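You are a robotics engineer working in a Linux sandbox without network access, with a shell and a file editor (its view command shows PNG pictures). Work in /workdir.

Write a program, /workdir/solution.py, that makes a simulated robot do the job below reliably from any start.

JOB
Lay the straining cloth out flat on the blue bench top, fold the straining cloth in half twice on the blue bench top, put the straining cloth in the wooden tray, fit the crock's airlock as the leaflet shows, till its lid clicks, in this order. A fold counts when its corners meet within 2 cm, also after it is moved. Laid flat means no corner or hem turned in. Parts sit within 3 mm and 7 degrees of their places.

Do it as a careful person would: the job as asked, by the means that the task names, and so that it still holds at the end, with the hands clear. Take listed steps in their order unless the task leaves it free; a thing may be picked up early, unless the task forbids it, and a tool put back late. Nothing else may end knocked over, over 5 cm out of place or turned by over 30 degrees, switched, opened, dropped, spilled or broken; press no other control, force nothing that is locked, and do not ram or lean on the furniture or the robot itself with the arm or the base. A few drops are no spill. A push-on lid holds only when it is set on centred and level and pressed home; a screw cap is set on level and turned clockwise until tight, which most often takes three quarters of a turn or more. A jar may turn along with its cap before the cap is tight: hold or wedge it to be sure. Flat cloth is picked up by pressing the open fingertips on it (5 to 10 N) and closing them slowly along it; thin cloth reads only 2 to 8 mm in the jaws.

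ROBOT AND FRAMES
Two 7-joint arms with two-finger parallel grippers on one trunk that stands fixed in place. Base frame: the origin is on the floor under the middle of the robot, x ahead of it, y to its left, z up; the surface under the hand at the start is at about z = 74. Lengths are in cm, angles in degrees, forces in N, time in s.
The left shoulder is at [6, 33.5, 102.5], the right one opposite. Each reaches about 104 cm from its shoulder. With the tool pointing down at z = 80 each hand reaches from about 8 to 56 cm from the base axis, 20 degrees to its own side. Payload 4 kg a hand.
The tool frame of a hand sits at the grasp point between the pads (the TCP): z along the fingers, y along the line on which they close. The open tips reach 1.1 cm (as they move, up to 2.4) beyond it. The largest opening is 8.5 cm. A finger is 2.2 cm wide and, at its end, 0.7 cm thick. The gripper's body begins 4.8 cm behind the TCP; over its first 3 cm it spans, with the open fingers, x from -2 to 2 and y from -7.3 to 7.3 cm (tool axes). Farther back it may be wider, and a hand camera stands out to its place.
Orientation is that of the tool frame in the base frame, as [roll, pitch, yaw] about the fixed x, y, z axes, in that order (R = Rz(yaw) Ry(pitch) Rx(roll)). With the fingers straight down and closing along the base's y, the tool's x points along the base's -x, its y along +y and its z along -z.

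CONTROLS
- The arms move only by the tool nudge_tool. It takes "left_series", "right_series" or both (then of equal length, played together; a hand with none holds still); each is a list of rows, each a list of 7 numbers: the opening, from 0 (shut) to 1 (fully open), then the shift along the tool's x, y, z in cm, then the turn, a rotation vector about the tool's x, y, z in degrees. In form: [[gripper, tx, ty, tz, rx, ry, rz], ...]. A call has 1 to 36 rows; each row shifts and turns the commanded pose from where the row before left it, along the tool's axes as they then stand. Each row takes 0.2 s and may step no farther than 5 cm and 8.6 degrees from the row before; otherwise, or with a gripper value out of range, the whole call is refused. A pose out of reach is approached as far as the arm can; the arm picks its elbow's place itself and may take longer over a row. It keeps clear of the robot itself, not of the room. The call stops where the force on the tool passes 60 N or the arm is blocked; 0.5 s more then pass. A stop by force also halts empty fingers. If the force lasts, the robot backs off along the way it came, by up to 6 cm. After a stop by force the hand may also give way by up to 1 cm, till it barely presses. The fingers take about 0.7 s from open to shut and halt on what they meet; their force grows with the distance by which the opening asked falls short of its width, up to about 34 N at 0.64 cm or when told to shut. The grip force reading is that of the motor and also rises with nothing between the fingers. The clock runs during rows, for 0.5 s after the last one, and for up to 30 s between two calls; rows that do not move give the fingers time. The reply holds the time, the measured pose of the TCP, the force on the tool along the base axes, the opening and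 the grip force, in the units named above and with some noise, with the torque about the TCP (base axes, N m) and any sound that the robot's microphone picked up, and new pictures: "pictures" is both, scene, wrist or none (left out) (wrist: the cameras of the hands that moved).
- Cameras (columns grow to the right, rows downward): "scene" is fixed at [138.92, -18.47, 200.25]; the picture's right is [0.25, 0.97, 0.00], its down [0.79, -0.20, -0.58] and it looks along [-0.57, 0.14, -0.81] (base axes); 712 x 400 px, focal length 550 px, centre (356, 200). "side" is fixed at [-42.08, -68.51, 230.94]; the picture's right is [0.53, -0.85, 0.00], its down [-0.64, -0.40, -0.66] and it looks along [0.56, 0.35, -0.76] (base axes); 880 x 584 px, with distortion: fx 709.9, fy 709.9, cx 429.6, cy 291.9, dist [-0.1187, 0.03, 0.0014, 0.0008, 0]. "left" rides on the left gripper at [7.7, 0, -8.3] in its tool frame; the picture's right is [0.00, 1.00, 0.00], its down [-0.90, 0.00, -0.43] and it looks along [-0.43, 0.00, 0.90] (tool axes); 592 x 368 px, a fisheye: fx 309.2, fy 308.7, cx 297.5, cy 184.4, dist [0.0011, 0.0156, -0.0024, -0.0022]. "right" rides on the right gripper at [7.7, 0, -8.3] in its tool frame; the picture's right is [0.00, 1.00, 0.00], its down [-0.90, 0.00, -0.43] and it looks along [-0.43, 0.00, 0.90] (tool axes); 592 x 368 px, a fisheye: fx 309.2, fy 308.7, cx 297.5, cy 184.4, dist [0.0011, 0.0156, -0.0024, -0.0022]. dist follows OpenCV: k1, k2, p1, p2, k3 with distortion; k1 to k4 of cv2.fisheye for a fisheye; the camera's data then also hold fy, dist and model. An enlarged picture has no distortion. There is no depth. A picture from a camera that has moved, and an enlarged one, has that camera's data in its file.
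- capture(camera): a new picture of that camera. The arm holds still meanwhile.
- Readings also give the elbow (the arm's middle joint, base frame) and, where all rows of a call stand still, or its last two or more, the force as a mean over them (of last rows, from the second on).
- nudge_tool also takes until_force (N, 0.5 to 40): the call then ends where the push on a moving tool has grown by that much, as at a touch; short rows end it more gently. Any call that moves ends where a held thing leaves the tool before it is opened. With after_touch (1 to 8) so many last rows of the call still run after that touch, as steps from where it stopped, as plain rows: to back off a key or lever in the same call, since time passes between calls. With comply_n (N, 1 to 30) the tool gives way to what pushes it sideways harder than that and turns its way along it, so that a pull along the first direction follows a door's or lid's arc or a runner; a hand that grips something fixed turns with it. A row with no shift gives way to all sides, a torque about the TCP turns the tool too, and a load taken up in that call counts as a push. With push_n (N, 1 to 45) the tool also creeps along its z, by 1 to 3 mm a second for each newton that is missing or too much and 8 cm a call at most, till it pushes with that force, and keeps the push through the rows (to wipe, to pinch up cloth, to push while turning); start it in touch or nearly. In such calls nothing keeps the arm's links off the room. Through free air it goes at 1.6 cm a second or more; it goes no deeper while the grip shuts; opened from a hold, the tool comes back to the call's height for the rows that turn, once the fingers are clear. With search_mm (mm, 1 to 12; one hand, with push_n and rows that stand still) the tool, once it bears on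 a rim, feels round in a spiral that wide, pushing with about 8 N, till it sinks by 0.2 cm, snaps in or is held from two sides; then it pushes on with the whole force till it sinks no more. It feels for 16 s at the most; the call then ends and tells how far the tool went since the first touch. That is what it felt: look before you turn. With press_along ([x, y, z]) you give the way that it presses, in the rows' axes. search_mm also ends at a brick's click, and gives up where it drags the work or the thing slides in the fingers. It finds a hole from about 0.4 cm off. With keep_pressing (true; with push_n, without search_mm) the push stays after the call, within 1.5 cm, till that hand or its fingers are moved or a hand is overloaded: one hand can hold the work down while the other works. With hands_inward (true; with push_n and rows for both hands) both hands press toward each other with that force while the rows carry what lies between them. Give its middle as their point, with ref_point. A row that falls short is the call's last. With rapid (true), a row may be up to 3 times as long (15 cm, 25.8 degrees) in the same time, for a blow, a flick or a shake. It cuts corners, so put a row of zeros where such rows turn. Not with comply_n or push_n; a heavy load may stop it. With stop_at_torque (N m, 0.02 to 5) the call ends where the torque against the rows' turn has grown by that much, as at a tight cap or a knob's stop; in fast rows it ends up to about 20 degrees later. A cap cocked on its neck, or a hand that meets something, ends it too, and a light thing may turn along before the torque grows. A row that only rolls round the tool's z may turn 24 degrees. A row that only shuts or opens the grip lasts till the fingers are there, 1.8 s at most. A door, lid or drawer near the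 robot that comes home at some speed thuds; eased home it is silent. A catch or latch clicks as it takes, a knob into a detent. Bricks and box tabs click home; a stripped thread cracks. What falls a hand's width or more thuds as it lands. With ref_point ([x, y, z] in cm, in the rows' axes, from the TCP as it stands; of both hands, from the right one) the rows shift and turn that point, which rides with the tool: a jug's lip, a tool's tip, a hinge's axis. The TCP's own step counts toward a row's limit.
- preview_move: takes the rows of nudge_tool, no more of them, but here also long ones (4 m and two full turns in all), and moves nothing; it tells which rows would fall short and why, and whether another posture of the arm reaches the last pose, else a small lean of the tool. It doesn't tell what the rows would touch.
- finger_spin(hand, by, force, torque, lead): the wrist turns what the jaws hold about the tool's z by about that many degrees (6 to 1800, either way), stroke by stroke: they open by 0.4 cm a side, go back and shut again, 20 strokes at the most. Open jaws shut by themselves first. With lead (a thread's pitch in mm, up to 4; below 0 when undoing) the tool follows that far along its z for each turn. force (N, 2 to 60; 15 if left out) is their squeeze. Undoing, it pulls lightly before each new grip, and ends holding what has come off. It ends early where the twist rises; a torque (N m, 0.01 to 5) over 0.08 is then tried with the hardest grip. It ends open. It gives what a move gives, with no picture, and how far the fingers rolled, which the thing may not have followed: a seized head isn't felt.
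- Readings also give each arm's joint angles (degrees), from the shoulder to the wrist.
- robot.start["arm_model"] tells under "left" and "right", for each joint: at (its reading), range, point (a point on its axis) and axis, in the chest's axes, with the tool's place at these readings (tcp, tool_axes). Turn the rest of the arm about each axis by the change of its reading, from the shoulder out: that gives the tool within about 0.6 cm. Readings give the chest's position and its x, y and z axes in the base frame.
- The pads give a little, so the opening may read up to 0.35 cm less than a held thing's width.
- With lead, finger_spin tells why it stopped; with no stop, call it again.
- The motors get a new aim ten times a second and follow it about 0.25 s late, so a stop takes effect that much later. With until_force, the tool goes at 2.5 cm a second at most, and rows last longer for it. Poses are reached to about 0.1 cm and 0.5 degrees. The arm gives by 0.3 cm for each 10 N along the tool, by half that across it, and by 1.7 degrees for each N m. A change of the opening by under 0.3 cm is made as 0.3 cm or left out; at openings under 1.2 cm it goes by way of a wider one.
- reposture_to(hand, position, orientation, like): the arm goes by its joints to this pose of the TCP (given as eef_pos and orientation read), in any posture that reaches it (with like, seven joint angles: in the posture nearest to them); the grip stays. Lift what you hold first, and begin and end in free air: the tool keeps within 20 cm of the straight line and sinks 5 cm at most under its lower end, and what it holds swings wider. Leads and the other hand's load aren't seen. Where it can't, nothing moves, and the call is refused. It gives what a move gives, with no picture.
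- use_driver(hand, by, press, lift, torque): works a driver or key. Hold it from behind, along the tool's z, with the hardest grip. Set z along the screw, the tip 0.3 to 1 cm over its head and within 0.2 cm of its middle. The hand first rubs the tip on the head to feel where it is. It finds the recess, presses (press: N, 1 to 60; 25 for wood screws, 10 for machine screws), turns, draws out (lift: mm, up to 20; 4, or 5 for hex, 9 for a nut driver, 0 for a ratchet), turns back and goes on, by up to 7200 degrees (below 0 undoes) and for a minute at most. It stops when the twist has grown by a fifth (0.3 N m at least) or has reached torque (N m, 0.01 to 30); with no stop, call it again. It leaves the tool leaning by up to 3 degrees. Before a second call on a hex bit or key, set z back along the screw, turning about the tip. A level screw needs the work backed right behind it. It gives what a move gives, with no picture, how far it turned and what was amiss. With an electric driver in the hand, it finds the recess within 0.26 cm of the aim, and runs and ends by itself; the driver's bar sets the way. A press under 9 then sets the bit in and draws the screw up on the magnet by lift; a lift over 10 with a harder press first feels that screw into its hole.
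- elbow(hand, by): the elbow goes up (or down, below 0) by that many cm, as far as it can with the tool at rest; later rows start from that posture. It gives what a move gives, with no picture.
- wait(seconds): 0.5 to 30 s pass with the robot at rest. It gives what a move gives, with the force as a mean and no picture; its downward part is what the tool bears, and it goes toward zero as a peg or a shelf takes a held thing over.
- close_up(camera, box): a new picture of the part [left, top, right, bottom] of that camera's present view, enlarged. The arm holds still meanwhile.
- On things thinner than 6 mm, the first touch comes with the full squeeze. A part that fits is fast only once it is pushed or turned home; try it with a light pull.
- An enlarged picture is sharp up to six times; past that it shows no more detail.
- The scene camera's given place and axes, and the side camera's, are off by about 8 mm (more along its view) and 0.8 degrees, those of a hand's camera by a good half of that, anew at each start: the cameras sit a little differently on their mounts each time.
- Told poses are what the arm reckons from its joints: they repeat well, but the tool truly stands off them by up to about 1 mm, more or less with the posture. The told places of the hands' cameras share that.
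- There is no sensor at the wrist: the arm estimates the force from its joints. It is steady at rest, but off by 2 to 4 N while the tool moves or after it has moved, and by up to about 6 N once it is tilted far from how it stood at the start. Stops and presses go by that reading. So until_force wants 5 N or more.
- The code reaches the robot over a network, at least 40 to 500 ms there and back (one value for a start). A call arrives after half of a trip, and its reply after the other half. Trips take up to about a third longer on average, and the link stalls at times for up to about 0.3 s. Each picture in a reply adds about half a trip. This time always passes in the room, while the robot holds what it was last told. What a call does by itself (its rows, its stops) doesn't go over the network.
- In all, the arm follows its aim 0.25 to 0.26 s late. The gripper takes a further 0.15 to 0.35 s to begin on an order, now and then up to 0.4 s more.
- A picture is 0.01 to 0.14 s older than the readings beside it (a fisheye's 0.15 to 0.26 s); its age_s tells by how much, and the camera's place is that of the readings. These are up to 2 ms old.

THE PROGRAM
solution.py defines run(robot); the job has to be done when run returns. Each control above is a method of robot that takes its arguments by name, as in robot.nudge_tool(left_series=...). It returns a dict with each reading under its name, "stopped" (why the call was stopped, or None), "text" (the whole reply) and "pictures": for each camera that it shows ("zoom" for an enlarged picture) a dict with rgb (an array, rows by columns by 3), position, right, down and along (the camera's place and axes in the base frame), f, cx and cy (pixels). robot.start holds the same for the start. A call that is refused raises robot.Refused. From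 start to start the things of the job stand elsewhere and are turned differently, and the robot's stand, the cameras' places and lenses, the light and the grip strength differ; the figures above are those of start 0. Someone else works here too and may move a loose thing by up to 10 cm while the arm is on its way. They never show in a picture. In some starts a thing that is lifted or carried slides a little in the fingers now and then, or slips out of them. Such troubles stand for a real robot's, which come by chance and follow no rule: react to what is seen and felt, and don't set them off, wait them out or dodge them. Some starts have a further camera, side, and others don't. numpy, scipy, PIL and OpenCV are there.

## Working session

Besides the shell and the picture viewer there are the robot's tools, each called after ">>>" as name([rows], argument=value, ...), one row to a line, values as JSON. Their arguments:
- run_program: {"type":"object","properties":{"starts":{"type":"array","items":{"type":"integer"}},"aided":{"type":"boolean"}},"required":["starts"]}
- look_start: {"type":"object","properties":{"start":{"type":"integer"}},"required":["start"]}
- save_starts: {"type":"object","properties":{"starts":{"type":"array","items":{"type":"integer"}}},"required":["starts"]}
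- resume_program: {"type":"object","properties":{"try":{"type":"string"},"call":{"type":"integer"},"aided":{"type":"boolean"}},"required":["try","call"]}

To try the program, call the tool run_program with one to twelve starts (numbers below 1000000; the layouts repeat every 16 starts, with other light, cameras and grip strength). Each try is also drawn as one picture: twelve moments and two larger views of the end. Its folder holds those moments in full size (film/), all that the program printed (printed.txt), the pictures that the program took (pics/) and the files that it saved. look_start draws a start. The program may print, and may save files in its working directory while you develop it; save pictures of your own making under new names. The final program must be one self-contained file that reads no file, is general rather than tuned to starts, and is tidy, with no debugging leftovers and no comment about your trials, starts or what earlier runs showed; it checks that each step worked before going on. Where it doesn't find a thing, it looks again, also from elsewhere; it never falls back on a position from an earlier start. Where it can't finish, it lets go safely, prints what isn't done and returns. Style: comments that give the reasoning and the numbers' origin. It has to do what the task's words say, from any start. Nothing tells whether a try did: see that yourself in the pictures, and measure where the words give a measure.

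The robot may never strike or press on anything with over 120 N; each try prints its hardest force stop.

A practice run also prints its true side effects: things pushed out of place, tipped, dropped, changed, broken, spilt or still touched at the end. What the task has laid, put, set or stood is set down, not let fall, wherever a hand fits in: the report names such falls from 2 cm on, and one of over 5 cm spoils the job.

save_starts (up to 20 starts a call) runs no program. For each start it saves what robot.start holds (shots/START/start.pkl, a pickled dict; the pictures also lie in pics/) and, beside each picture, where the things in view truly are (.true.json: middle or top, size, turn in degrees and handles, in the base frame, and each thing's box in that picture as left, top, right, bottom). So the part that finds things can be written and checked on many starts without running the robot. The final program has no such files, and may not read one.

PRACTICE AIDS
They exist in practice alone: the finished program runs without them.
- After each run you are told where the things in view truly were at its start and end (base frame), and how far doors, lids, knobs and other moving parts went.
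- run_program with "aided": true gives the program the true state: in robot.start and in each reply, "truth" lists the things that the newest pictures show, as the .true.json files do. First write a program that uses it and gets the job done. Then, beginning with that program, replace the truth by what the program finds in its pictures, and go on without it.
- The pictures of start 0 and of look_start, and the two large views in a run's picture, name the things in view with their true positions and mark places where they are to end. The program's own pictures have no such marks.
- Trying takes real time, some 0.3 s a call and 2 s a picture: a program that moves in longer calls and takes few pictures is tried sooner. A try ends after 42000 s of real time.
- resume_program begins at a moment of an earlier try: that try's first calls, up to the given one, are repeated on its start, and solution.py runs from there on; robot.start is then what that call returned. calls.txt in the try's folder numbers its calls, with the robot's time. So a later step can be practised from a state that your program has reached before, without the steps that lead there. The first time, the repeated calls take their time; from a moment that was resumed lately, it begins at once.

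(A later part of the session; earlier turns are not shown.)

```bash
cd /workdir; cat src/i_airlock.py
```

```text
# ---------------------------------------------------------------------------------------------- the airlock

# In the leaflet's order. Sizes as measured in the pictures: edges are the circles that show (radius, depth under
# the top), and with less support than sure they are something else's. grip is how far under the top the fingertips
# go. A part's foot meets its seat at the height entry. From there it is lowered by sink, has found the hole if it
# goes by engaged, and is pushed until its top is at home. Fingertips that press it are straddle apart.
Part = namedtuple('Part', 'edges sure height grip seat entry sink engaged home push straddle')
NECK = Part([(1.89, 0), (1.465, 0)], 0.6, *[None] * 6, NECK_TOP, 0, None)
RING = Part([(2.8, 0), (2.1, 0), (2.8, 1.0)], 0.56, 1.1, 1.0, NECK, NECK_TOP, 2.3, 1.6, 87.9, 0, None)
BUNG = Part([(1.8, 0), (0.51, 0.08), (1.8, 1.2)], 0.7, 2.8, 1.25, NECK, NECK_TOP, 1.7, 0.3, 90.4, 30, 1.6)
CUP = Part([(1.69, 0), (1.39, 0), (1.69, 4.2)], 0.58, 6.4, 3.0, BUNG, 90.4, 2.3, 1.2, 94.6, 28, 2.4)
FLOAT = Part([(0.945, 0), (0.945, 4.0)], 0.62, 4.0, 1.2, CUP, 95.2, 2.9, 2.0, 95.6, 0, None)
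LID = Part([(2.09, 0), (2.09, 2.2)], 0.6, 2.2, 1.8, CUP, 94.6, 0.75, 0.2, 96.2, 40, 0)
PARTS = {'ring': RING, 'bung': BUNG, 'cup': CUP, 'float': FLOAT, 'lid': LID}

WAISTS = {'bung': (1.2, 1.45), 'cup': (4.2, 0.55)}      # how far under the top they narrow, and to what radius
UNDERSIDES = {'bung': (1.3, 1.4, 1.5), 'float': (0.6, 0.68), 'lid': (1.65, 1.72, 1.8)}      # radii that show there

AZIMUTHS = range(-105, 106, 15)         # what the last joint allows all over the bench
BOUNCE = 16                             # how far a part may bounce and roll if it falls from the crock's height

# A part in the left hand: the middle of its top and its axis in the tool frame, and the tool's axes for fitting it.
Hold = namedtuple('Hold', 'top axis R')


def slanting(hold):
    """Whether the fingers lean by over 45 degrees. The camera then sees the seat so flat that it errs by 2 mm."""
    return hold.R[2, 2] > -0.7


def width_of(part):
    return 2 * part.edges[0][0]


def gripping(part, top, R):
    """The waypoint that has an upright part in the middle of the pads, 1.3 cm behind their tips."""
    way = above(top[:2] + 1.3 * R[:2, 2], top[2] - part.grip - TOP, R, width_of(part))
    return way._replace(gap=width_of(part) + 1.6)


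def lying(plan, name):
    """The middle of a part on its side and the way from its foot to its top, by matching its shadow picture.

    Of the float and the lid, which end is which doesn't show.
    """
    part, own = PARTS[name], coloured_like(plan, name)
    if part is CUP:
        own &= ~coloured_like(plan, 'float')
    wide, narrow = WAISTS.get(name, (part.height, 0))
    size = 5 * plan.density
    offsets, best = np.stack(np.mgrid[-size:size + 1, -size:size + 1], -1) / plan.density, None
    for angle in range(0, 360, 4):
        along, aside = np.moveaxis(spun(offsets, -angle), -1, 0)
        radius = np.where(along > part.height / 2 - wide, width_of(part) / 2, narrow)
        shape = (abs(along) < part.height / 2) & (abs(aside) < radius)
        score = cv2.filter2D(own * np.float32(2) - 1, -1, np.float32(shape / shape.sum()),
                             borderType=cv2.BORDER_CONSTANT)
        if best is None or score.max() > best[0]:
            best = (score.max(), plan.points.reshape(-1, 2)[score.argmax()], heading(angle))
    return (np.r_[best[1], plan.z], np.r_[best[2], 0]) if best[0] > 0.5 else None


def upside_down(picture, centre, name):
    """Whether the circle shows that only the part's underside has."""
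    support = max((find_round(picture, centre, [(radius, 0)], 0.15).support for radius in UNDERSIDES.get(name, [])),
                  default=0)
    print('UNDER', name, support)  #DEV
    return support > 0.55


class Airlock:
    """The left hand fits the parts one by one, looking at part and seat in the same picture pose."""

    def __init__(self, site):
        self.site, self.arms, self.eyes = site, site.arms, site.eyes
        self.fitted, self.taken_from, self.picture, self.last_top = [], None, None, None

    def go(self, ways, step=4.8, within=0.6):
        self.arms.go({'left': ways}, step, within)

    def play(self, ways, step=4.8, **options):
        return self.arms.play({'left': ways}, step, **options)

    def over(self, way, z):
        """The waypoint straight over this one, leaning away from the shoulder if arm or wrist need it."""
        tip = np.r_[(way.p + TIP * way.R[:, 2])[:2], z]
        R, axis = within_reach('left', tip, way.R), np.cross(tip - shoulder('left'), UP)
        return min((tip_at(tip, turned(axis, lean) @ R, way.gap) for lean in (0, 10, 20, 30)),
                   key=lambda each: cramp('left', each) + 3 * strain('left', each))

    def locate(self, guess, edges, reach, rise=0.0, **how):
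        """A round top near guess. Its height is taken as guessed, unless its size in the picture says otherwise."""
        self.picture = self.eyes.enlarged('left', guess, edges[0][0] + reach + 0.6 * (edges[-1][1] + rise) + 0.5)
        circle = find_round(self.picture, guess, edges, reach, **how)
        if rise:
            free = find_round(self.picture, guess, edges, reach, rise, **how)
            if abs(free.centre[2] - guess[2]) > 0.3 and free.support > circle.support + 0.05:
                circle = free
        note_round(guess, circle, free if rise else None)  #DEV
        return circle

    def others(self, name):
        """Posts round all things but this one, and round the airlock as high as it gets."""
        things = self.site.things
        return posts_of({other: xy for other, xy in things.items() if other != name}) + [
            (*things['crock'], 2.1, LID.home)]

    def awkwardness(self, way, name):
        """Rises where the arm is strained or the hand comes within 1.5 cm of a thing, the wall or the leaflet."""
        bench, (centres, radii) = self.site.bench, hand_balls(way)
        x, y, z = centres.T
        room = (np.minimum(bench.left + 2 - y, bench.edge + LEAFLET - x + (z - TOP) / 2) - radii).min()
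        if way.p[2] < NECK_TOP:
            beside = [(*self.site.tray.centre, 0.7 * TRAY_SIDE, TRAY_TOP), (*self.arms.p['right'][:2], 12, 140)]
            room = min(room, clearance(way, self.others(name) + beside))
        return 3 * strain('left', way) + 0.15 * cramp('left', way) + 2 * max(0, 1.5 - room)

    def exposure(self, xy):
        """Rises where a part that slips could go over the bench's edge."""
        return 0.2 * max(0, self.site.bench.edge + BOUNCE - xy[0])

    def fitting_hold(self, name, lean):
        """Cost and hold of the best way to come at the crock with the fingers leaning so."""
        part, options = PARTS[name], []
        top = np.r_[self.site.things['crock'], part.entry + part.height + 2]
        for azimuth in AZIMUTHS:
            way = gripping(part, top, downward(azimuth, lean))
            hold = Hold(way.R.T @ (top - way.p), way.R.T @ UP, way.R)
            cost = self.awkwardness(way, name) + self.awkwardness(self.looking(part, hold), name)
            options.append((cost + 0.004 * abs(azimuth), hold))
        return min(options, key=lambda option: option[0])

    def come_over(self, way):
        here = Way(self.arms.p['left'], self.arms.R['left'])
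        self.go([self.arms.raised('left', 84), self.over(here, 99) if here.p[2] < 101 else None, self.over(way, 99)])
        self.arms.lift_elbow('left', 40)
        self.go([way._replace(p=way.p + 9 * UP), Way()])

    def low_way(self, name, way):
        """Cost and waypoints of carrying a part straight to over way, just high enough for the things between."""
        arms = self.arms
        turns = np.linspace(arms.turn['left'], swing_and_roll('left', way.R), 12)
        path = [Way(p, from_swing_and_roll('left', turn), width_of(PARTS[name]))
                for p, turn in zip(np.linspace(arms.p['left'], way.p, 12), turns)]
        tips = [(each.p + TIP * each.R[:, 2])[:2] for each in path]
        # A part reaches 4.5 cm from the fingertips at most. Higher than 12 cm, the way over the crock is as good.
        tallest = max((top for *xy, radius, top in self.others(name) if distance(tips, xy).min() < radius + 4.5),
                      default=TOP)
        cost, rise = min(((max(self.awkwardness(each._replace(p=each.p + rise * UP), name) for each in path)
                           + 0.05 * rise, rise) for rise in np.arange(tallest - TOP + 3, 12, 3)), default=(99, 0))
        return cost, [arms.shifted('left', rise * UP), Way(way.p + rise * UP, way.R)]

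    def reach_standing(self, name):
        """Come over a part and look. Returns the grip's waypoint and the hold, if the part stands on one end."""
        part, options = PARTS[name], []
        top = np.r_[self.site.things[name], TOP + part.height]
        for lean in range(0, 41, 5):
            cost, fitting = self.fitting_hold(name, lean)
            for azimuth in AZIMUTHS:
                way = gripping(part, top, downward(azimuth, lean))
                options.append((cost + self.awkwardness(way, name) + 3 * strain('left', way._replace(p=way.p + 9 * UP))
                                + 0.03 * abs(lean - 10) + 0.003 * angle_between(way.R, fitting.R), way, fitting.R))
        _, way, fitting = min(options, key=lambda option: option[0])
        self.come_over(way)
        circle = self.locate(top, part.edges, 1.6)
        if circle.support < part.sure:
            return None
        way = gripping(part, circle.centre, way.R)
        return way, Hold(way.R.T @ (circle.centre - way.p), way.R.T @ UP, fitting)

    def find_lying(self, name):
        middle = np.r_[self.site.things[name], TOP + width_of(PARTS[name]) / 2]
        self.eyes.aim({'left': self.eyes.viewpoint('left', np.r_[middle[:2] - (2, 0), 104])})
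        found = lying(Plan(self.eyes.enlarged('left', middle, 8), middle, 8, middle[2]), name)
        if found is None:
            raise Trouble('the %s is not where it was seen' % name)
        return found

    def lying_cup_grip(self, middle, axis):
        """Fingers that lean toward a lying cup's stem can stand it up over the crock. Returns cost, grip and hold."""
        top, options = middle + axis * CUP.height / 2, []
        for lean in range(20, 51, 5):
            cost, fitting = self.fitting_hold('cup', 90 - lean)
            R = downward(angle_of(axis), -lean)
            way = Way(top - 1.8 * axis - 0.1 * UP - 1.6 * R[:, 2], R, width_of(CUP) + 1.6)
            cost += self.awkwardness(way, 'cup') + 0.02 * abs(lean - 40) + max(0, abs(angle_of(axis)) - 105)
            options.append((cost, way, Hold(R.T @ (top - way.p), R.T @ axis, fitting.R)))
        return min(options, key=lambda option: option[0])

    def easy_place(self, name, lean, azimuths=AZIMUTHS):
        """The free spot, and the azimuth, at which the hand is most at ease with the fingers leaning so."""
        (edge, _, left), posts = self.site.bench, self.others(name)
        spots = [xy for xy in grid(15, 5) + (edge + 22, left - 48)
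                 if min(distance(xy, post[:2]) - post[2] for post in posts) > 5.5]
        return min(((xy, azimuth) for xy in spots for azimuth in azimuths),
                   key=lambda place: self.exposure(place[0]) + 0.005 * abs(place[1]) + sum(
                       self.awkwardness(above(place[0], 0.3, downward(place[1], each), 5), name) for each in (0, lean)))

    def shift_part(self, name, middle, axis, R0, xy, R1):
        """Take a part across its body with the tool's axes R0, set it down at xy with R1. Returns middle and axis."""
        part, new_axis = PARTS[name], R1 @ R0.T @ axis
        new_middle = np.r_[xy, TOP + (part.height if abs(new_axis[2]) > 0.5 else width_of(part)) / 2]
        ends = ((middle, R0), (new_middle, R1))
        # The fingertips go as far past the middle as the bench lets them, before and after.
        beyond = min(1, *((place[2] - TOP - 0.25 - FINGER_HALF * abs(R[2, 0])) / -R[2, 2] for place, R in ends))
        take, put = (Way(place + (beyond - tip_length(width_of(part))) * R[:, 2], R, width_of(part) + 1.6)
                     for place, R in ends)
        self.come_over(take)
        self.grip(name, take)
        cost, ways = self.low_way(name, put)
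        if cost < 1.5 + max(self.awkwardness(way, name) for way in (take, put)):
            self.go(ways, 3.5)
        else:
            self.come_over(put._replace(gap=None))
        self.go([Way(put.p + 0.7 * UP)], 2.5, 0.3)
        self.play([Way(put.p - 0.1 * UP)], 0.25, until_force=6)
        self.taken_from = None
        self.play([Way(gap=put.gap), Way(), self.arms.shifted('left', 4 * UP)], 1.5)
        self.site.things[name] = xy
        return new_middle, new_axis

    def put_right(self, name, middle, axis):
        """Take a fallen part from above to where there is room, and there turn it up by a quarter.

        The cup stands badly on its stem, so it is only laid ready for the fingers. Returns the new axis.
        """
        firsts = AZIMUTHS if axis[2] < -0.5 else [a for a in (angle_of(axis), angle_of(-axis)) if abs(a) <= 105]
        first, lean = min(((first, lean) for first in firsts for lean in (0, -15, 15, 30)), key=lambda how: (
            self.awkwardness(above(middle[:2], 0.3, downward(*how), 5), name) + 0.02 * abs(how[1])))
        leans = (-40, 50) if heading(first) @ axis[:2] > 0 else (50, -40)       # toward the foot, in both cases
        if name == 'cup' and leans[0] > 0:
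            xy, azimuth = self.easy_place(name, 0, (-105, 105))
        else:
            xy, azimuth = self.easy_place(name, leans[0])
        middle, axis = self.shift_part(name, middle, axis, downward(first, lean), xy, downward(azimuth, lean))
        if name != 'cup':
            if abs(axis[2]) < 0.5:                      # it may have rolled
                middle, seen = self.find_lying(name)
                axis = seen * np.sign(seen @ axis)
                azimuth += wrap(angle_of(axis) - azimuth, 180)
            xy, second = self.easy_place(name, leans[1])
            axis = self.shift_part(name, middle, axis, downward(azimuth, leans[0]), xy, downward(second, leans[1]))[1]
        self.arms.rest(['left'])
        return axis

    def reach(self, name, may_have_fallen):
        """Returns the grip's waypoint and the hold. A part that has fallen over is first put right."""
        laid = UP
        for _ in range(6 if name in self.site.things else 0):
            found = laid[2] > 0.5 and self.reach_standing(name)
            if found:
                middle, axis = found[0].p + found[0].R @ found[1].top, -UP
                if not (may_have_fallen and upside_down(self.picture, middle, name)):
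                    return found
                middle[2] -= PARTS[name].height / 2
            else:
                middle, axis = self.find_lying(name)
                if name == 'cup':
                    cost, way, hold = self.lying_cup_grip(middle, axis)
                    if cost < 4:
                        self.come_over(way)
                        return way, hold
                elif axis @ laid < -0.5:
                    axis = -axis
            laid, may_have_fallen = self.put_right(name, middle, axis), True
        raise Trouble('the %s is not to be had' % name)

    def holds(self, part):
        """The pads and the rubber give, so a grip reads up to 0.45 cm under the part's width."""
        return -0.6 < self.arms.gap('left') - width_of(part) < 0.3 and self.arms.opening['left'] < width_of(part)

    def grip(self, name, way):
        part = PARTS[name]
        self.go([way._replace(p=way.p + (part.grip + 1) * UP)], 2.5, 0.3)
        if not self.play([way], 0.5, until_force=12):
            self.play([Way(gap=width_of(part) + 0.5), Way(gap=width_of(part) - 0.8), Way(rows=2)])
        if not self.holds(part):
            raise Trouble('the fingers missed the %s' % name)
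        self.taken_from = way

    def pick(self, name, may_have_fallen):
        way, hold = self.reach(name, may_have_fallen)
        self.grip(name, way)
        shift = way.R.T @ (way.p - self.arms.pose('left').p)
        return hold._replace(top=(hold.top + shift) * (1, 0, 1))    # the jaws centre it

    def looking(self, part, hold):
        """The pose with the part 2.5 cm higher than its seat and so far back that it doesn't hide it."""
        camera, top = hold.R @ CAMERA, hold.R @ hold.top
        ahead = unit(np.cross(UP, hold.R[:, 1]))
        rim = top + ahead * width_of(part) / 2 - camera
        shadow = (rim * (1 + (part.height + 2.5) / -rim[2]) + camera - top) @ ahead
        back = max(5, shadow + 2.5)
        return Way(np.r_[self.site.things['crock'], part.entry + part.height + 2.5] - ahead * back - top, hold.R)

    def lift(self, name, look):
        """Up beside the crock's top. From near the bench's edge the part goes inward first, if the way is free."""
        arms = self.arms
        xy, here = arms.tip('left')[:2], Way(arms.p['left'], arms.R['left'])
        options = [(self.exposure(xy) + self.awkwardness(here, name), [Way(here.p + 3 * UP, here.R)])]
        for aside in (-8, -4, 0, 4, 8) if self.exposure(xy) else ():
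            inward = np.array([self.site.bench.edge + BOUNCE - xy[0], aside, 0])
            cost, ways = self.low_way(name, here._replace(p=here.p + inward))
            options.append((cost + 0.03 * np.linalg.norm(inward), ways))
        ways = min(options, key=lambda option: option[0])[1]
        print('LIFT', name, round(xy[0] - self.site.bench.edge, 1), (ways[-1].p - here.p).round(1))  #DEV
        self.go(ways + [self.over(ways[-1], look.p[2] - 1), look._replace(p=look.p + 1.5 * UP)], 3.5)
        arms.lift_elbow('left', 40)

    def sight(self, name, hold):
        """Returns the hold as the camera sees it, and the middle of the seat."""
        part = PARTS[name]
        for _ in range(2):
            self.go([self.looking(part, hold), Way()], 3.5, 0.4)
            if not self.holds(part):
                raise Trouble('the %s slipped out' % name)
            p, R = self.arms.pose('left')[:2]
            edges = np.array(part.edges) * (0.97 if part is BUNG else 1, 1)         # rubber shrinks in the grip
            held = self.locate(p + R @ hold.top, edges, 0.8, 1.2, axis=R @ hold.axis, tilt=9 * (part is CUP),
                               squeezed=R[:, 1] * (part is BUNG))
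            if held.support > part.sure - 0.13:         # the fingers hide some of it
                tilted = held.axis @ R @ hold.axis < math.cos(math.radians(1.5))    # less is the picture's noise
                hold = hold._replace(top=R.T @ (held.centre - p), axis=R.T @ held.axis if tilted else hold.axis)
            seat = self.locate(np.r_[self.site.things['crock'], part.seat.home], part.seat.edges, 1.5)
            if seat.support > part.seat.sure:
                unmoved = slanting(hold) and distance(seat.centre[:2], self.last_top) < 0.6
                self.site.things['crock'] = self.last_top if unmoved else seat.centre[:2]
                return hold, self.site.things['crock']
            self.site.see_things(self.fitted + [name], None)
        raise Trouble('the seat of the %s is not to be seen' % name)

    def insert(self, name, hold):
        """Lower the part until it touches. If that is on the rim, look again and try a little to the side."""
        part, arms = PARTS[name], self.arms
        for aside in ((0, 0), (0, 0), (0.15, 0), (-0.15, 0), (0, 0.15), (0, -0.15)):
            hold, seat = self.sight(name, hold)
            R = Rot.align_vectors([UP], [hold.R @ hold.axis])[0].as_matrix() @ hold.R
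            foot = hold.top - part.height * hold.axis

            def foot_now():
                p, axes = arms.pose('left')[:2]
                return p + axes @ foot

            self.go([Way(np.r_[seat, part.entry + z] - R @ foot, R) for z in (2.5, 0.7)] + [Way()], 2, 0.3)
            error = np.r_[seat + aside, part.entry + 0.7] - foot_now()      # the arm's own, about 1 mm
            self.play([arms.shifted('left', error - UP * z) for z in (0, 0.7 + part.sink)], 0.25, until_force=6)
            print('sunk', name, np.round(part.entry - foot_now()[2], 2), np.round(error, 2))  #DEV
            if not self.holds(part):
                raise Trouble('the %s slipped out' % name)
            if part.entry - foot_now()[2] > part.engaged:
                return hold
            self.play([Way(np.r_[arms.p['left'][:2], self.looking(part, hold).p[2]])], 1.5)
        raise Trouble('the %s does not go in' % name)

    def push(self, force):
        """Push straight down and ease off. Returns whether something clicked."""
        self.play([Way(rows=10)], push_n=force, press_along=(-self.arms.R['left'][2]).tolist())
        heard = any(sound in self.arms.last['text'] for sound in ('snap', 'click'))
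        self.play([Way(self.arms.pose('left').p)])
        return heard

    def seat_home(self, name, hold):
        """Push the part home, let go and look. What still stands proud is pressed with the fingertips."""
        part, arms = PARTS[name], self.arms
        clicked = part.push and self.push(part.push)
        self.taken_from = None
        self.play([Way(gap=width_of(part) + 1.3), Way(), arms.shifted('left', 2 * UP - 2 * arms.R['left'][:, 2])], 1.5)
        if slanting(hold):
            hold = self.fitting_hold(name, 10)[1]
        # The bung slides up between the pads, and if it stands 2 mm proud the lid won't go on.
        unsure = part is BUNG or part is LID and not clicked
        for attempt in range(3):
            look = self.looking(part, hold)
            self.go([arms.raised('left', look.p[2] + 1), look._replace(gap=width_of(part) + 2), Way()], 3)
            xy = self.site.things['crock']
            top = self.locate(np.r_[xy, part.home], [edge for edge in part.edges if edge[1] < 3], 0.8, 1.5)
            if top.support < part.sure:
                raise Trouble('the %s is not on the crock' % name)
            self.last_top = top.centre[:2]
            if top.centre[2] < part.home + 0.3 and (attempt or not unsure):
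                return
            if part.push:
                R = within_reach('left', top.centre, downward(angle_of(np.cross(UP, hold.R[:, 1])), 10))
                self.go([touching(top.centre[:2], top.centre[2] - TOP + z, R, part.straddle) for z in (5, 1.2)], 3, 0.3)
                self.push(40)
                self.play([arms.shifted('left', 4 * UP)])
        raise Trouble('the %s is not home' % name)

    def put_back(self, part):
        """Set a part that is still in the hand down where it was, and open."""
        arms, way = self.arms, self.taken_from
        if way and self.holds(part):
            self.play([arms.raised('left', 106), self.over(way, 102)._replace(gap=None), Way(way.p + 2 * UP, way.R)], 3)
            self.play([Way(way.p)], 0.5, until_force=8)
        self.taken_from = None
        self.play([Way(gap=width_of(part) + 1.6), Way(), arms.shifted('left', 5 * UP)], 2)

    def fit(self, name):
        part, arms = PARTS[name], self.arms
        for attempt in range(6):
            try:
                if arms.flipped('left'):
                    self.play([arms.raised('left', 108)])       # well over the airlock, as the hand may sink
                    arms.rest(['left'])
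                if attempt or not self.fitted:
                    self.site.see_things(self.fitted)
                hold = self.pick(name, attempt > 0)
                self.lift(name, self.looking(part, hold))
                self.seat_home(name, self.insert(name, hold))
                self.fitted.append(name)
                self.site.things.pop(name, None)
                return
            except Trouble as trouble:
                print('Fitting the airlock:', trouble)
                self.put_back(part)
        raise Trouble('the %s could not be fitted' % name)
```

```bash
cd /workdir; grep -n -A12 "^def fold_ways" src_032/h_cloth.py; grep -n "print(" src/*.py | grep -v "#DEV"; grep -n "print(" src/d_find.py; cat mk.sh
```

```text
75:def fold_ways(hand, start, end, last, dip):
76-    """Up a little inside the half circle, so the cloth is never taut, and the hand rolls over with the edge.
77-
78-    Down at 45 degrees: limp cloth hangs straight, and on any steeper way it would be laid down with a pleat.
79-    """
80-    arch = [(-0.9, 0.24), (-0.7, 0.56), (-0.35, 0.82), (0, 0.93), (0.35, 0.74), (0.66, 0.44), (0.87, 0.2), (1, 0)]
81-    return [face_hold(hand, start + (end - start) * (1 + along) / 2, max(last, height * distance(start, end) / 2),
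82-                      np.interp(k, [0.4, 0.9], [LOW_DIP, dip]), max(ROLLED, -198 * k), TOE * (0.5 - 1.5 * k))
83-            for k, (along, height) in zip(np.arange(1, 9) / 8, arch)]
84-
85-
86-def pressing(hand, xy, height, R):
87-    return touching(xy, height, within_reach(hand, np.r_[xy, TOP + height], R), AJAR)
src/h_cloth.py:304:            print('The fingers missed a corner.')
src/h_cloth.py:520:                print('Laying the cloth flat:', trouble)
src/i_airlock.py:414:                print('Fitting the airlock:', trouble)
src/j_run.py:25:                print('Trouble with the cloth after %d s: %s.' % (site.arms.last['time'], trouble))
src/j_run.py:44:        print('Done.')
src/j_run.py:46:        print('Stopped: %s. Not done: %s.' % (trouble, ', '.join(step for step in steps if step in to_do)))
83:    print('TRAYVOTES', round(float(best[0])))  #DEV
141:        print(name, round(float(score.max()), 2), end=' ')  #DEV
#!/bin/bash
# mk.sh dev [extra.py] | final
cd /workdir
if [ "$1" = final ]; then cat src/*.py | grep -v '#DEV$' > solution.py; else cat src/*.py dev/wrap.py $2 > solution.py; fi
python3 -m py_compile solution.py && wc -l solution.py; awk 'length>120{print FILENAME": "FNR}' src/*.py
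```

```bash
cd /workdir; ls runs | grep ^037; cat runs/037_start322/printed.txt | cut -c1-200 | grep -n -E "sunk|Fitting|LIFT|UNDER|round|ROUND" | head -60
```

```text
037_start304
037_start306
037_start307
037_start308
037_start310
037_start311
037_start314
037_start315
037_start316
037_start317
037_start322
037_start327
```

```bash
cd /workdir; ls runs/037_start322 | head -30; grep -n -E "sunk|Fitting|LIFT|UNDER|ound" runs/037_start322/log.txt | cut -c1-220 | head -70
```

```text
c019.jpg
c032.jpg
c038.jpg
c062.jpg
c068.jpg
c091.jpg
c097.jpg
c122.jpg
c128.jpg
c134.jpg
c158.jpg
c164.jpg
c170.jpg
c202.jpg
c210.jpg
calls.txt
film
film.png
log.txt
pics
printed.txt
rec002.pkl
rec003.pkl
rec005.pkl
rec006.pkl
rec008.pkl
rec010.pkl
rec017.pkl
rec019.pkl
rec032.pkl
484:LIFT ring 19.0 [0. 0. 3.]
497:sunk ring 2.31 [-0.02 -0.02  0.06]
516:LIFT bung 23.6 [0. 0. 3.]
529:sunk bung 1.49 [-0.11 -0.05  0.01]
579:LIFT cup 13.8 [ 2.2 -4.   3. ]
594:sunk cup -0.19 [-0.06  0.02 -0.02]
607:sunk cup -0.19 [-0.04 -0.07 -0.  ]
620:sunk cup 0.09 [ 0.13 -0.01  0.06]
633:sunk cup -0.23 [-0.25  0.02  0.09]
646:sunk cup -0.23 [0.02 0.22 0.06]
659:sunk cup -0.22 [ 0.07 -0.14  0.04]
662:Fitting the airlock: the cup does not go in
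694:LIFT cup 13.5 [ 2.5 -4.   3. ]
709:sunk cup 2.21 [0.05 0.06 0.09]
738:LIFT float 27.2 [0. 0. 3.]
751:sunk float 3.02 [ 0.    0.02 -0.02]
770:LIFT lid 25.9 [0. 0. 3.]
783:sunk lid 0.51 [-0.07 -0.04  0.11]
```

```bash
cd /workdir; python3 t54.py 037 2>&1 | cut -c1-220 | tail -40; cat t54.py
```

```text
037_start304  D39 far-true [+0.3 -0.2] was-true0 [+0.1 -0.1] pull 2.3 lowdx 0.4 drag 0.0 lower +0.2 top-low [+0.2 -0.6] spread 1.1
037_start306  D34 far-true [+0.3 -0. ] was-true0 [+0. -0.] pull 2.4 lowdx 0.3 drag 0.0 lower +0.1 top-low [+0.3 -0.2] spread 1.1
037_start307  D34 far-true [+0.3 -0.3] was-true0 [+0.1 -0.2] pull 2.5 lowdx 0.0 drag 0.0 lower +0.4 top-low [-0.5 -0.2] spread 0.8
037_start308  D39 far-true [+0.7 -0.3] was-true0 [-0.1 +0.1] pull 2.4 lowdx 0.5 drag 0.0 lower -0.1 top-low [+0.4 -1.2] spread 1.7
037_start311  D39 far-true [-0.4 +0.5] was-true0 [+0.1 -0. ] pull 2.4 lowdx 0.4 drag 0.1 lower -1.1 top-low [-0.6 -0.5] spread 1.0
037_start314  D34 far-true [+0.4 +0.1] was-true0 [+0.3 +0.1] pull 2.5 lowdx 0.1 drag 0.0 lower +0.3 top-low [-0.2 -0.1] spread 1.1
037_start315  D39 far-true [-0.  -0.1] was-true0 [+0.4 +0. ] pull 2.3 lowdx 0.2 drag 0.1 lower +0.1 top-low [-0.6 +0.2] spread 0.9
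037_start316  D34 far-true [+0.9 -0.5] was-true0 [+0.1 -0.2] pull 2.3 lowdx 0.1 drag 0.0 lower +0.2 top-low [+0.2 -0.2] spread 0.9
037_start317  D34 far-true [+0.4 -0.2] was-true0 [-0.  -0.2] pull 2.5 lowdx 0.1 drag 0.0 lower +0.4 top-low [+0.  -0.5] spread 1.0
037_start322  D34 far-true [+0.5 +0.3] was-true0 [+0.2 -0.5] pull 2.7 lowdx 0.1 drag -0.0 lower +0.1 top-low [-0.2 -0.1] spread 0.5
037_start327  D34 far-true [+0.1 -0. ] was-true0 [-0.  -0.1] pull 2.4 lowdx 0.4 drag 0.0 lower +0.2 top-low [+0.  -0.1] spread 0.6
import re,glob,numpy as np,sys,itertools
np.set_printoptions(precision=1,suppress=True,linewidth=200,sign='+')
for f in sorted(sum([glob.glob('runs/%s_*/log.txt'%r) for r in sys.argv[1:]],[])):
    L=open(f).read().split('\n')
    for i,l in enumerate(L):
        if l.startswith('MISSES') and len(l.split(']')[0].split('[')[1].split()) in (2,3):
            k=max(k for k in range(i) if L[k].startswith('FAR'))
            if 'TRUE' not in L[k]: continue
            far,was=[np.array(x.split(),float) for x in re.findall(r'\[([-\d\. ]+)\]',L[k])[:2]]
            T=np.array(eval(re.search(r'TRUE (\[\[.*?\]\])',L[k]).group(1))); o=np.argsort(T[:,2]); low,top=o[:2],o[2:]
            j=max(j for j in range(i) if L[j].startswith('SEEN')); g=re.search(r'size \[(.*?)\] gaps.*corners (.*\]\])',L[j]); z=np.array(g.group(1).split(),float); C=np.array(eval(g.group(2)))
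            T1=np.array(eval(re.search(r'TRUE (\[\[.*?\]\])',L[j+1]).group(1)))
            S=[j for j in range(k) if L[j].startswith('SEEN')]
            T0=np.array(eval(re.search(r'TRUE (\[\[.*?\]\])',L[S[-1]+1]).group(1))) if S else T
            print('%-13s D%.0f'%(f[5:17],2*z[0]),'far-true',far-T[low,:2].max(0),'was-true0',was-T0[low,:2].max(0),'pull %.1f'%(T0[low,0].mean()-T[low,0].mean()),'lowdx %.1f'%np.ptp(T[low,0]),'drag %.1f'%(T1[low,0].mean()-T[low,0].mean()),
              'lower %+.1f'%(T1[low,0].mean()-C[0,0]+0.5-z[0]),'top-low',T1[top,:2].mean(0)-T1[low,:2].mean(0),'spread %.1f'%max(np.linalg.norm(a-b) for a,b in itertools.combinations(T1,2)))
```

```bash
cd /workdir; sed -n 560,712p runs/037_start322/log.txt | cut -c1-260 | grep -v "^ *$" | head -120
```

```text
     NOW TRUE [[64.7, -31.4, 74.7], [64.7, -31.5, 74.8], [64.8, -31.3, 75.0], [65.1, -31.1, 74.5]] top 77.1 open 0.26
  #270 t586.7 come_over<reach_standing<reach | l p[50.9, 15.2, 101.3] F[-2, 0, 0] g5.04/0 J[32, 16, 8, 96, 5, 55, -26]
     NOW TRUE [[64.7, -31.4, 74.7], [64.7, -31.5, 74.8], [64.8, -31.3, 75.0], [65.1, -31.1, 74.5]] top 77.1 open 0.26
  #271 t588.2 come_over<reach_standing<reach | l p[50.9, 15.2, 88.9] F[-2, 1, 1] g5.04/0 J[31, 26, 8, 108, 5, 33, -28]
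  #272 close_up enlarged<locate<reach_standing
ROUND guess [51.14 15.06 80.4 ] got [52.24 14.76 80.4 ] axis [0. 0. 1.] 0.39 None [('airlock cup', [50.2, 14.8, 75.7], [73.4, 78.1], 90)]
     NOW TRUE [[64.7, -31.4, 74.7], [64.7, -31.5, 74.8], [64.8, -31.3, 75.0], [65.1, -31.1, 74.5]] top 77.1 open 0.26
  #273 t590.5 find_lying<reach<pick | l p[45.8, 15.2, 93.2] F[-2, 1, 1] g8.52/0 J[51, 13, 21, 122, 20, 24, -48]
  #274 close_up enlarged<find_lying<reach
     NOW TRUE [[64.7, -31.4, 74.7], [64.7, -31.5, 74.8], [64.8, -31.3, 75.0], [65.1, -31.1, 74.5]] top 77.1 open 0.26
  #275 t593.6 come_over<reach<pick | l p[51.7, 14.8, 101.4] F[-1, 0, 0] g5.04/0 J[24, 38, 12, 60, -12, 98, -4]
     NOW TRUE [[64.7, -31.4, 74.7], [64.7, -31.5, 74.8], [64.8, -31.3, 75.0], [65.1, -31.1, 74.5]] top 77.1 open 0.26
  #276 t595.3 come_over<reach<pick | l p[52.3, 14.6, 85.9] F[-1, 1, -1] g5.04/0 J[23, 59, 11, 54, -12, 98, -5]
     NOW TRUE [[64.7, -31.4, 74.7], [64.7, -31.5, 74.8], [64.8, -31.3, 75.0], [65.1, -31.1, 74.5]] top 77.1 open 0.26
  #277 t596.4 grip<pick<fit | l p[52.3, 14.5, 80.9] F[-2, 1, 0] g5.04/0 J[22, 62, 10, 56, -13, 93, -4]
     NOW TRUE [[64.7, -31.4, 74.7], [64.7, -31.5, 74.8], [64.8, -31.3, 75.0], [65.1, -31.1, 74.5]] top 77.1 open 0.26
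  #278 t598.6 grip<pick<fit | l p[52.3, 14.6, 77.0] F[-2, 2, 0] g5.04/0 J[22, 65, 10, 56, -13, 89, -4]
     NOW TRUE [[64.7, -31.4, 74.7], [64.7, -31.5, 74.8], [64.8, -31.3, 75.0], [65.1, -31.1, 74.5]] top 77.1 open 0.26
  #279 t600.7 grip<pick<fit | l p[52.3, 14.6, 77.0] F[-2, 2, 0] g3.32/40 J[22, 65, 10, 56, -13, 89, -4]
LIFT cup 13.8 [ 2.2 -4.   3. ]
     NOW TRUE [[64.7, -31.4, 74.7], [64.7, -31.5, 74.8], [64.8, -31.3, 75.0], [65.1, -31.1, 74.5]] top 77.1 open 0.26
  #280 t605.4 lift<fit | l p[63.5, 13.0, 99.9] F[-3, 1, 1] g3.32/40 J[83, 46, 70, 111, 24, 5, -78]
     NOW TRUE [[64.7, -31.4, 74.7], [64.7, -31.5, 74.8], [64.8, -31.3, 75.0], [65.1, -31.1, 74.5]] top 77.1 open 0.26
  #281 t609.2 lift_elbow<lift<fit | l p[63.5, 12.9, 99.8] F[-3, 1, 0] g3.32/39 J[57, 31, 24, 110, 89, 34, -132] | left hand out of reach, approached as far as the arm can: row 1
     NOW TRUE [[64.7, -31.4, 74.7], [64.7, -31.5, 74.8], [64.8, -31.3, 75.0], [65.1, -31.1, 74.5]] top 77.1 open 0.26
  #282 t610.3 sight<insert<fit | l p[63.5, 12.9, 98.3] F[-3, 0, 0] g3.32/39 J[57, 32, 24, 111, 92, 33, -136]
  #283 close_up enlarged<locate<sight
ROUND guess [64.73 13.25 99.3 ] got [64.59 13.15 99.3 ] axis [0.06 0.03 1.  ] 0.72 ('free', array([64.7 , 13.18, 99.06]), 0.85) [('airlock cup', [64.7, 13.2, 96.2], [92.7, 99.7], 0)]
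  #284 close_up enlarged<locate<sight
ROUND guess [74.21 15.76 90.4 ] got [74.2 15.7 90.4] axis [0. 0. 1.] 0.78 None [('rubber bung', [74.3, 15.7, 89.0], [87.6, 90.4], 0)]
     NOW TRUE [[64.7, -31.4, 74.7], [64.7, -31.5, 74.8], [64.8, -31.3, 75.0], [65.1, -31.1, 74.5]] top 77.1 open 0.26
  #285 t613.4 insert<fit | l p[73.2, 15.5, 96.5] F[-3, 1, 0] g3.32/39 J[48, 42, 25, 100, 102, 28, -141]
     NOW TRUE [[64.7, -31.4, 74.7], [64.7, -31.5, 74.8], [64.8, -31.3, 75.0], [65.1, -31.1, 74.5]] top 77.1 open 0.26
  #286 t615.3 insert<fit | l p[73.2, 15.5, 96.0] F[-3, 2, 2] g3.32/39 J[47, 43, 25, 101, 104, 29, -143] | stopped in row 6 (left hand): the force on the tool changed by as much as was asked; the commanded pose now lies on the row's line, as far along as the to
sunk cup -0.19 [-0.06  0.02 -0.02]
     NOW TRUE [[64.7, -31.4, 74.7], [64.7, -31.5, 74.8], [64.8, -31.3, 75.0], [65.1, -31.1, 74.5]] top 77.1 open 0.26
  #287 t616.4 insert<fit | l p[73.2, 15.6, 98.3] F[-3, 2, 1] g3.32/39 J[47, 40, 25, 100, 99, 28, -137]
     NOW TRUE [[64.7, -31.4, 74.7], [64.7, -31.5, 74.8], [64.8, -31.3, 75.0], [65.1, -31.1, 74.5]] top 77.1 open 0.26
  #288 t617.9 sight<insert<fit | l p[63.6, 13.0, 98.3] F[-3, 1, 1] g3.32/39 J[56, 32, 23, 111, 93, 34, -136]
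  #289 close_up enlarged<locate<sight
ROUND guess [64.74 13.26 99.3 ] got [64.76 13.3  99.3 ] axis [0.05 0.04 1.  ] 0.72 ('free', array([64.87, 13.33, 99.05]), 0.85) [('airlock cup', [64.9, 13.4, 96.2], [92.7, 99.7], 1)]
  #290 close_up enlarged<locate<sight
ROUND guess [74.2  15.71 90.4 ] got [74.22 15.71 90.4 ] axis [0. 0. 1.] 0.74 None [('rubber bung', [74.3, 15.8, 89.0], [87.6, 90.4], 0)]
     NOW TRUE [[64.7, -31.4, 74.7], [64.7, -31.5, 74.8], [64.8, -31.3, 75.0], [65.1, -31.1, 74.5]] top 77.1 open 0.26
  #291 t620.8 insert<fit | l p[73.2, 15.6, 96.5] F[-3, 2, 0] g3.32/39 J[47, 42, 24, 100, 103, 30, -142]
     NOW TRUE [[64.7, -31.4, 74.7], [64.7, -31.5, 74.8], [64.8, -31.3, 75.0], [65.1, -31.1, 74.5]] top 77.1 open 0.26
  #292 t622.8 insert<fit | l p[73.1, 15.4, 96.0] F[-4, 2, 2] g3.32/39 J[48, 43, 25, 101, 104, 29, -143] | stopped in row 7 (left hand): the force on the tool changed by as much as was asked; the commanded pose now lies on the row's line, as far along as the to
sunk cup -0.19 [-0.04 -0.07 -0.  ]
     NOW TRUE [[64.7, -31.4, 74.7], [64.7, -31.5, 74.8], [64.8, -31.3, 75.0], [65.1, -31.1, 74.5]] top 77.1 open 0.26
  #293 t623.9 insert<fit | l p[73.1, 15.5, 98.3] F[-4, 1, 0] g3.32/40 J[48, 40, 25, 100, 99, 28, -137]
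     NOW TRUE [[64.7, -31.4, 74.7], [64.7, -31.5, 74.8], [64.8, -31.3, 75.0], [65.1, -31.1, 74.5]] top 77.1 open 0.26
  #294 t625.4 sight<insert<fit | l p[63.7, 13.0, 98.3] F[-3, 2, 1] g3.32/40 J[56, 33, 23, 111, 93, 34, -137]
  #295 close_up enlarged<locate<sight
ROUND guess [64.79 13.25 99.26] got [64.78 13.27 99.26] axis [-0.01 -0.01  1.  ] 0.71 ('free', array([64.89, 13.29, 98.99]), 0.85) [('airlock cup', [64.9, 13.3, 96.1], [92.6, 99.7], 0)]
  #296 close_up enlarged<locate<sight
ROUND guess [74.2  15.71 90.4 ] got [74.2  15.71 90.4 ] axis [0. 0. 1.] 0.74 None [('rubber bung', [74.3, 15.8, 89.0], [87.6, 90.4], 0)]
     NOW TRUE [[64.7, -31.4, 74.7], [64.7, -31.5, 74.8], [64.8, -31.3, 75.0], [65.1, -31.1, 74.5]] top 77.1 open 0.26
  #297 t628.2 insert<fit | l p[73.1, 15.4, 96.5] F[-4, 1, 1] g3.32/39 J[45, 40, 23, 99, 94, 25, -132]
     NOW TRUE [[64.7, -31.4, 74.7], [64.7, -31.5, 74.8], [64.8, -31.3, 75.0], [65.1, -31.1, 74.5]] top 77.1 open 0.26
  #298 t630.4 insert<fit | l p[73.2, 15.5, 95.8] F[-3, 2, 1] g3.32/39 J[46, 41, 25, 99, 96, 24, -135] | stopped in row 7 (left hand): the force on the tool changed by as much as was asked; the commanded pose now lies on the row's line, as far along as the tool
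sunk cup 0.09 [ 0.13 -0.01  0.06]
     NOW TRUE [[64.7, -31.4, 74.7], [64.7, -31.5, 74.8], [64.8, -31.3, 75.0], [65.1, -31.1, 74.5]] top 77.1 open 0.26
  #299 t631.5 insert<fit | l p[73.3, 15.5, 98.3] F[-3, 1, 1] g3.32/39 J[46, 39, 24, 98, 89, 25, -126]
     NOW TRUE [[64.7, -31.4, 74.7], [64.7, -31.5, 74.8], [64.8, -31.3, 75.0], [65.1, -31.1, 74.5]] top 77.1 open 0.26
  #300 t633.0 sight<insert<fit | l p[63.7, 12.9, 98.3] F[-2, 1, 0] g3.32/39 J[56, 32, 22, 110, 92, 34, -136]
  #301 close_up enlarged<locate<sight
ROUND guess [64.83 13.23 99.26] got [64.79 13.17 99.26] axis [-0. -0.  1.] 0.73 ('free', array([64.89, 13.19, 99.02]), 0.84) [('airlock cup', [64.9, 13.2, 96.2], [92.6, 99.7], 0)]
  #302 close_up enlarged<locate<sight
ROUND guess [74.2  15.71 90.4 ] got [74.27 15.72 90.4 ] axis [0. 0. 1.] 0.77 None [('rubber bung', [74.3, 15.8, 89.0], [87.6, 90.4], 0)]
     NOW TRUE [[64.7, -31.4, 74.7], [64.7, -31.5, 74.8], [64.8, -31.3, 75.0], [65.1, -31.1, 74.5]] top 77.1 open 0.26
  #303 t635.9 insert<fit | l p[73.2, 15.5, 96.4] F[-3, 2, 1] g3.32/39 J[46, 41, 24, 99, 94, 24, -133]
     NOW TRUE [[64.7, -31.4, 74.7], [64.7, -31.5, 74.8], [64.8, -31.3, 75.0], [65.1, -31.1, 74.5]] top 77.1 open 0.26
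  #304 t638.1 insert<fit | l p[73.0, 15.5, 96.1] F[-3, 2, 3] g3.32/39 J[46, 41, 24, 99, 96, 25, -134] | stopped in row 7 (left hand): the force on the tool changed by as much as was asked; the commanded pose now lies on the row's line, as far along as the tool
sunk cup -0.23 [-0.25  0.02  0.09]
     NOW TRUE [[64.7, -31.4, 74.7], [64.7, -31.5, 74.8], [64.8, -31.3, 75.0], [65.1, -31.1, 74.5]] top 77.1 open 0.26
  #305 t639.2 insert<fit | l p[72.9, 15.5, 98.3] F[-3, 2, 0] g3.32/39 J[46, 38, 24, 98, 90, 25, -127]
     NOW TRUE [[64.7, -31.4, 74.7], [64.7, -31.5, 74.8], [64.8, -31.3, 75.0], [65.1, -31.1, 74.5]] top 77.1 open 0.26
  #306 t640.7 sight<insert<fit | l p[63.7, 13.0, 98.3] F[-2, 2, 0] g3.32/39 J[55, 32, 22, 110, 92, 34, -135]
  #307 close_up enlarged<locate<sight
ROUND guess [64.8  13.26 99.29] got [64.82 13.29 99.29] axis [-0. -0.  1.] 0.76 ('free', array([64.91, 13.3 , 99.08]), 0.85) [('airlock cup', [64.9, 13.4, 96.2], [92.7, 99.7], 0)]
  #308 close_up enlarged<locate<sight
ROUND guess [74.2  15.71 90.4 ] got [74.29 15.71 90.4 ] axis [0. 0. 1.] 0.76 None [('rubber bung', [74.3, 15.8, 89.0], [87.6, 90.4], 0)]
     NOW TRUE [[64.7, -31.4, 74.7], [64.7, -31.5, 74.8], [64.8, -31.3, 75.0], [65.1, -31.1, 74.5]] top 77.1 open 0.26
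  #309 t643.6 insert<fit | l p[73.1, 15.4, 96.5] F[-2, 2, 1] g3.32/40 J[46, 40, 24, 98, 93, 25, -132]
     NOW TRUE [[64.7, -31.4, 74.7], [64.7, -31.5, 74.8], [64.8, -31.3, 75.0], [65.1, -31.1, 74.5]] top 77.1 open 0.26
  #310 t645.5 insert<fit | l p[73.2, 15.6, 96.1] F[-3, 2, 2] g3.32/39 J[46, 41, 24, 99, 96, 25, -134] | stopped in row 6 (left hand): the force on the tool changed by as much as was asked; the commanded pose now lies on the row's line, as far along as the tool
sunk cup -0.23 [0.02 0.22 0.06]
     NOW TRUE [[64.7, -31.4, 74.7], [64.7, -31.5, 74.8], [64.8, -31.3, 75.0], [65.1, -31.1, 74.5]] top 77.1 open 0.26
  #311 t646.6 insert<fit | l p[73.1, 15.7, 98.3] F[-3, 3, 1] g3.32/39 J[45, 38, 23, 98, 90, 25, -127]
     NOW TRUE [[64.7, -31.4, 74.7], [64.7, -31.5, 74.8], [64.8, -31.3, 75.0], [65.1, -31.1, 74.5]] top 77.1 open 0.26
  #312 t648.1 sight<insert<fit | l p[63.6, 12.9, 98.3] F[-3, 2, 1] g3.32/39 J[55, 32, 21, 110, 92, 35, -135]
  #313 close_up enlarged<locate<sight
ROUND guess [64.74 13.18 99.27] got [64.75 13.22 99.27] axis [-0.   -0.01  1.  ] 0.73 ('free', array([64.85, 13.23, 99.03]), 0.85) [('airlock cup', [64.9, 13.3, 96.1], [92.6, 99.7], 0)]
  #314 close_up enlarged<locate<sight
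ROUND guess [74.2  15.71 90.4 ] got [74.28 15.74 90.4 ] axis [0. 0. 1.] 0.78 None [('rubber bung', [74.3, 15.8, 89.0], [87.6, 90.4], 0)]
     NOW TRUE [[64.7, -31.4, 74.7], [64.7, -31.5, 74.8], [64.8, -31.3, 75.0], [65.1, -31.1, 74.5]] top 77.1 open 0.26
  #315 t651.0 insert<fit | l p[73.0, 15.4, 96.5] F[-3, 1, 1] g3.32/39 J[46, 40, 24, 99, 94, 25, -132]
     NOW TRUE [[64.7, -31.4, 74.7], [64.7, -31.5, 74.8], [64.8, -31.3, 75.0], [65.1, -31.1, 74.5]] top 77.1 open 0.26
  #316 t652.9 insert<fit | l p[73.1, 15.2, 96.1] F[-4, 1, 3] g3.32/39 J[46, 41, 23, 99, 96, 25, -134] | stopped in row 6 (left hand): the force on the tool changed by as much as was asked; the commanded pose now lies on the row's line, as far along as the tool
sunk cup -0.22 [ 0.07 -0.14  0.04]
     NOW TRUE [[64.7, -31.4, 74.7], [64.7, -31.5, 74.8], [64.8, -31.3, 75.0], [65.1, -31.1, 74.5]] top 77.1 open 0.26
  #317 t654.0 insert<fit | l p[73.2, 15.3, 98.3] F[-4, 2, 1] g3.32/39 J[45, 38, 23, 98, 90, 26, -127]
Fitting the airlock: the cup does not go in
     NOW TRUE [[64.7, -31.4, 74.7], [64.7, -31.5, 74.8], [64.8, -31.3, 75.0], [65.1, -31.1, 74.5]] top 77.1 open 0.26
  #318 t659.1 put_back<fit | l p[52.2, 14.4, 78.9] F[-1, 1, -2] g3.20/1 J[10, 66, -23, 56, 12, 90, -20]
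     NOW TRUE [[64.7, -31.4, 74.7], [64.7, -31.5, 74.8], [64.8, -31.3, 75.0], [65.1, -31.1, 74.5]] top 77.1 open 0.26
  #319 t660.4 put_back<fit | l p[52.3, 14.6, 78.7] F[0, 1, -1] g3.12/26 J[10, 66, -22, 56, 12, 90, -20] | stopped in row 3 (left hand): the force on the tool changed by as much as was asked; the commanded pose now lies on the row's line, as far along as the to
     NOW TRUE [[64.7, -31.4, 74.7], [64.7, -31.5, 74.8], [64.8, -31.3, 75.0], [65.1, -31.1, 74.5]] top 77.1 open 0.26
  #320 t662.5 put_back<fit | l p[52.2, 14.5, 83.7] F[-1, 0, -2] g4.96/0 J[10, 62, -23, 55, 11, 95, -20]
     NOW TRUE [[64.7, -31.4, 74.7], [64.7, -31.5, 74.8], [64.8, -31.3, 75.0], [65.1, -31.1, 74.5]] top 77.1 open 0.26
  #321 t665.5 see_things<fit | l p[51.7, 13.9, 111.1] F[-2, 2, 0] g8.52/0 J[11, 10, -23, 90, 20, 60, -40]
  #322 capture whole<see_things<fit
     NOW TRUE [[64.7, -31.4, 74.7], [64.7, -31.5, 74.8], [64.8, -31.3, 75.0], [65.1, -31.1, 74.5]] top 77.1 open 0.26
  #323 t667.9 see_things<fit | l p[57.7, 35.9, 111.1] F[-2, 0, 0] g8.52/0 J[-16, 11, -14, 88, 1, 56, 2]
  #324 capture whole<see_things<fit
crock 0.46 lid 0.88 block 0.83 cup 0.73 float 0.87      NOW TRUE [[64.7, -31.4, 74.7], [64.7, -31.5, 74.8], [64.8, -31.3, 75.0], [65.1, -31.1, 74.5]] top 77.1 open 0.26
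  #325 t670.4 come_over<reach_standing<reach | l p[50.4, 15.3, 101.2] F[-3, 2, 0] g5.04/0 J[10, 17, -20, 96, 16, 56, -37]
     NOW TRUE [[64.7, -31.4, 74.7], [64.7, -31.5, 74.8], [64.8, -31.3, 75.0], [65.1, -31.1, 74.5]] top 77.1 open 0.26
  #326 t671.8 come_over<reach_standing<reach | l p[50.4, 15.3, 88.8] F[-1, 0, 1] g5.04/0 J[15, 26, -15, 108, 24, 35, -46]
  #327 close_up enlarged<locate<reach_standing
```

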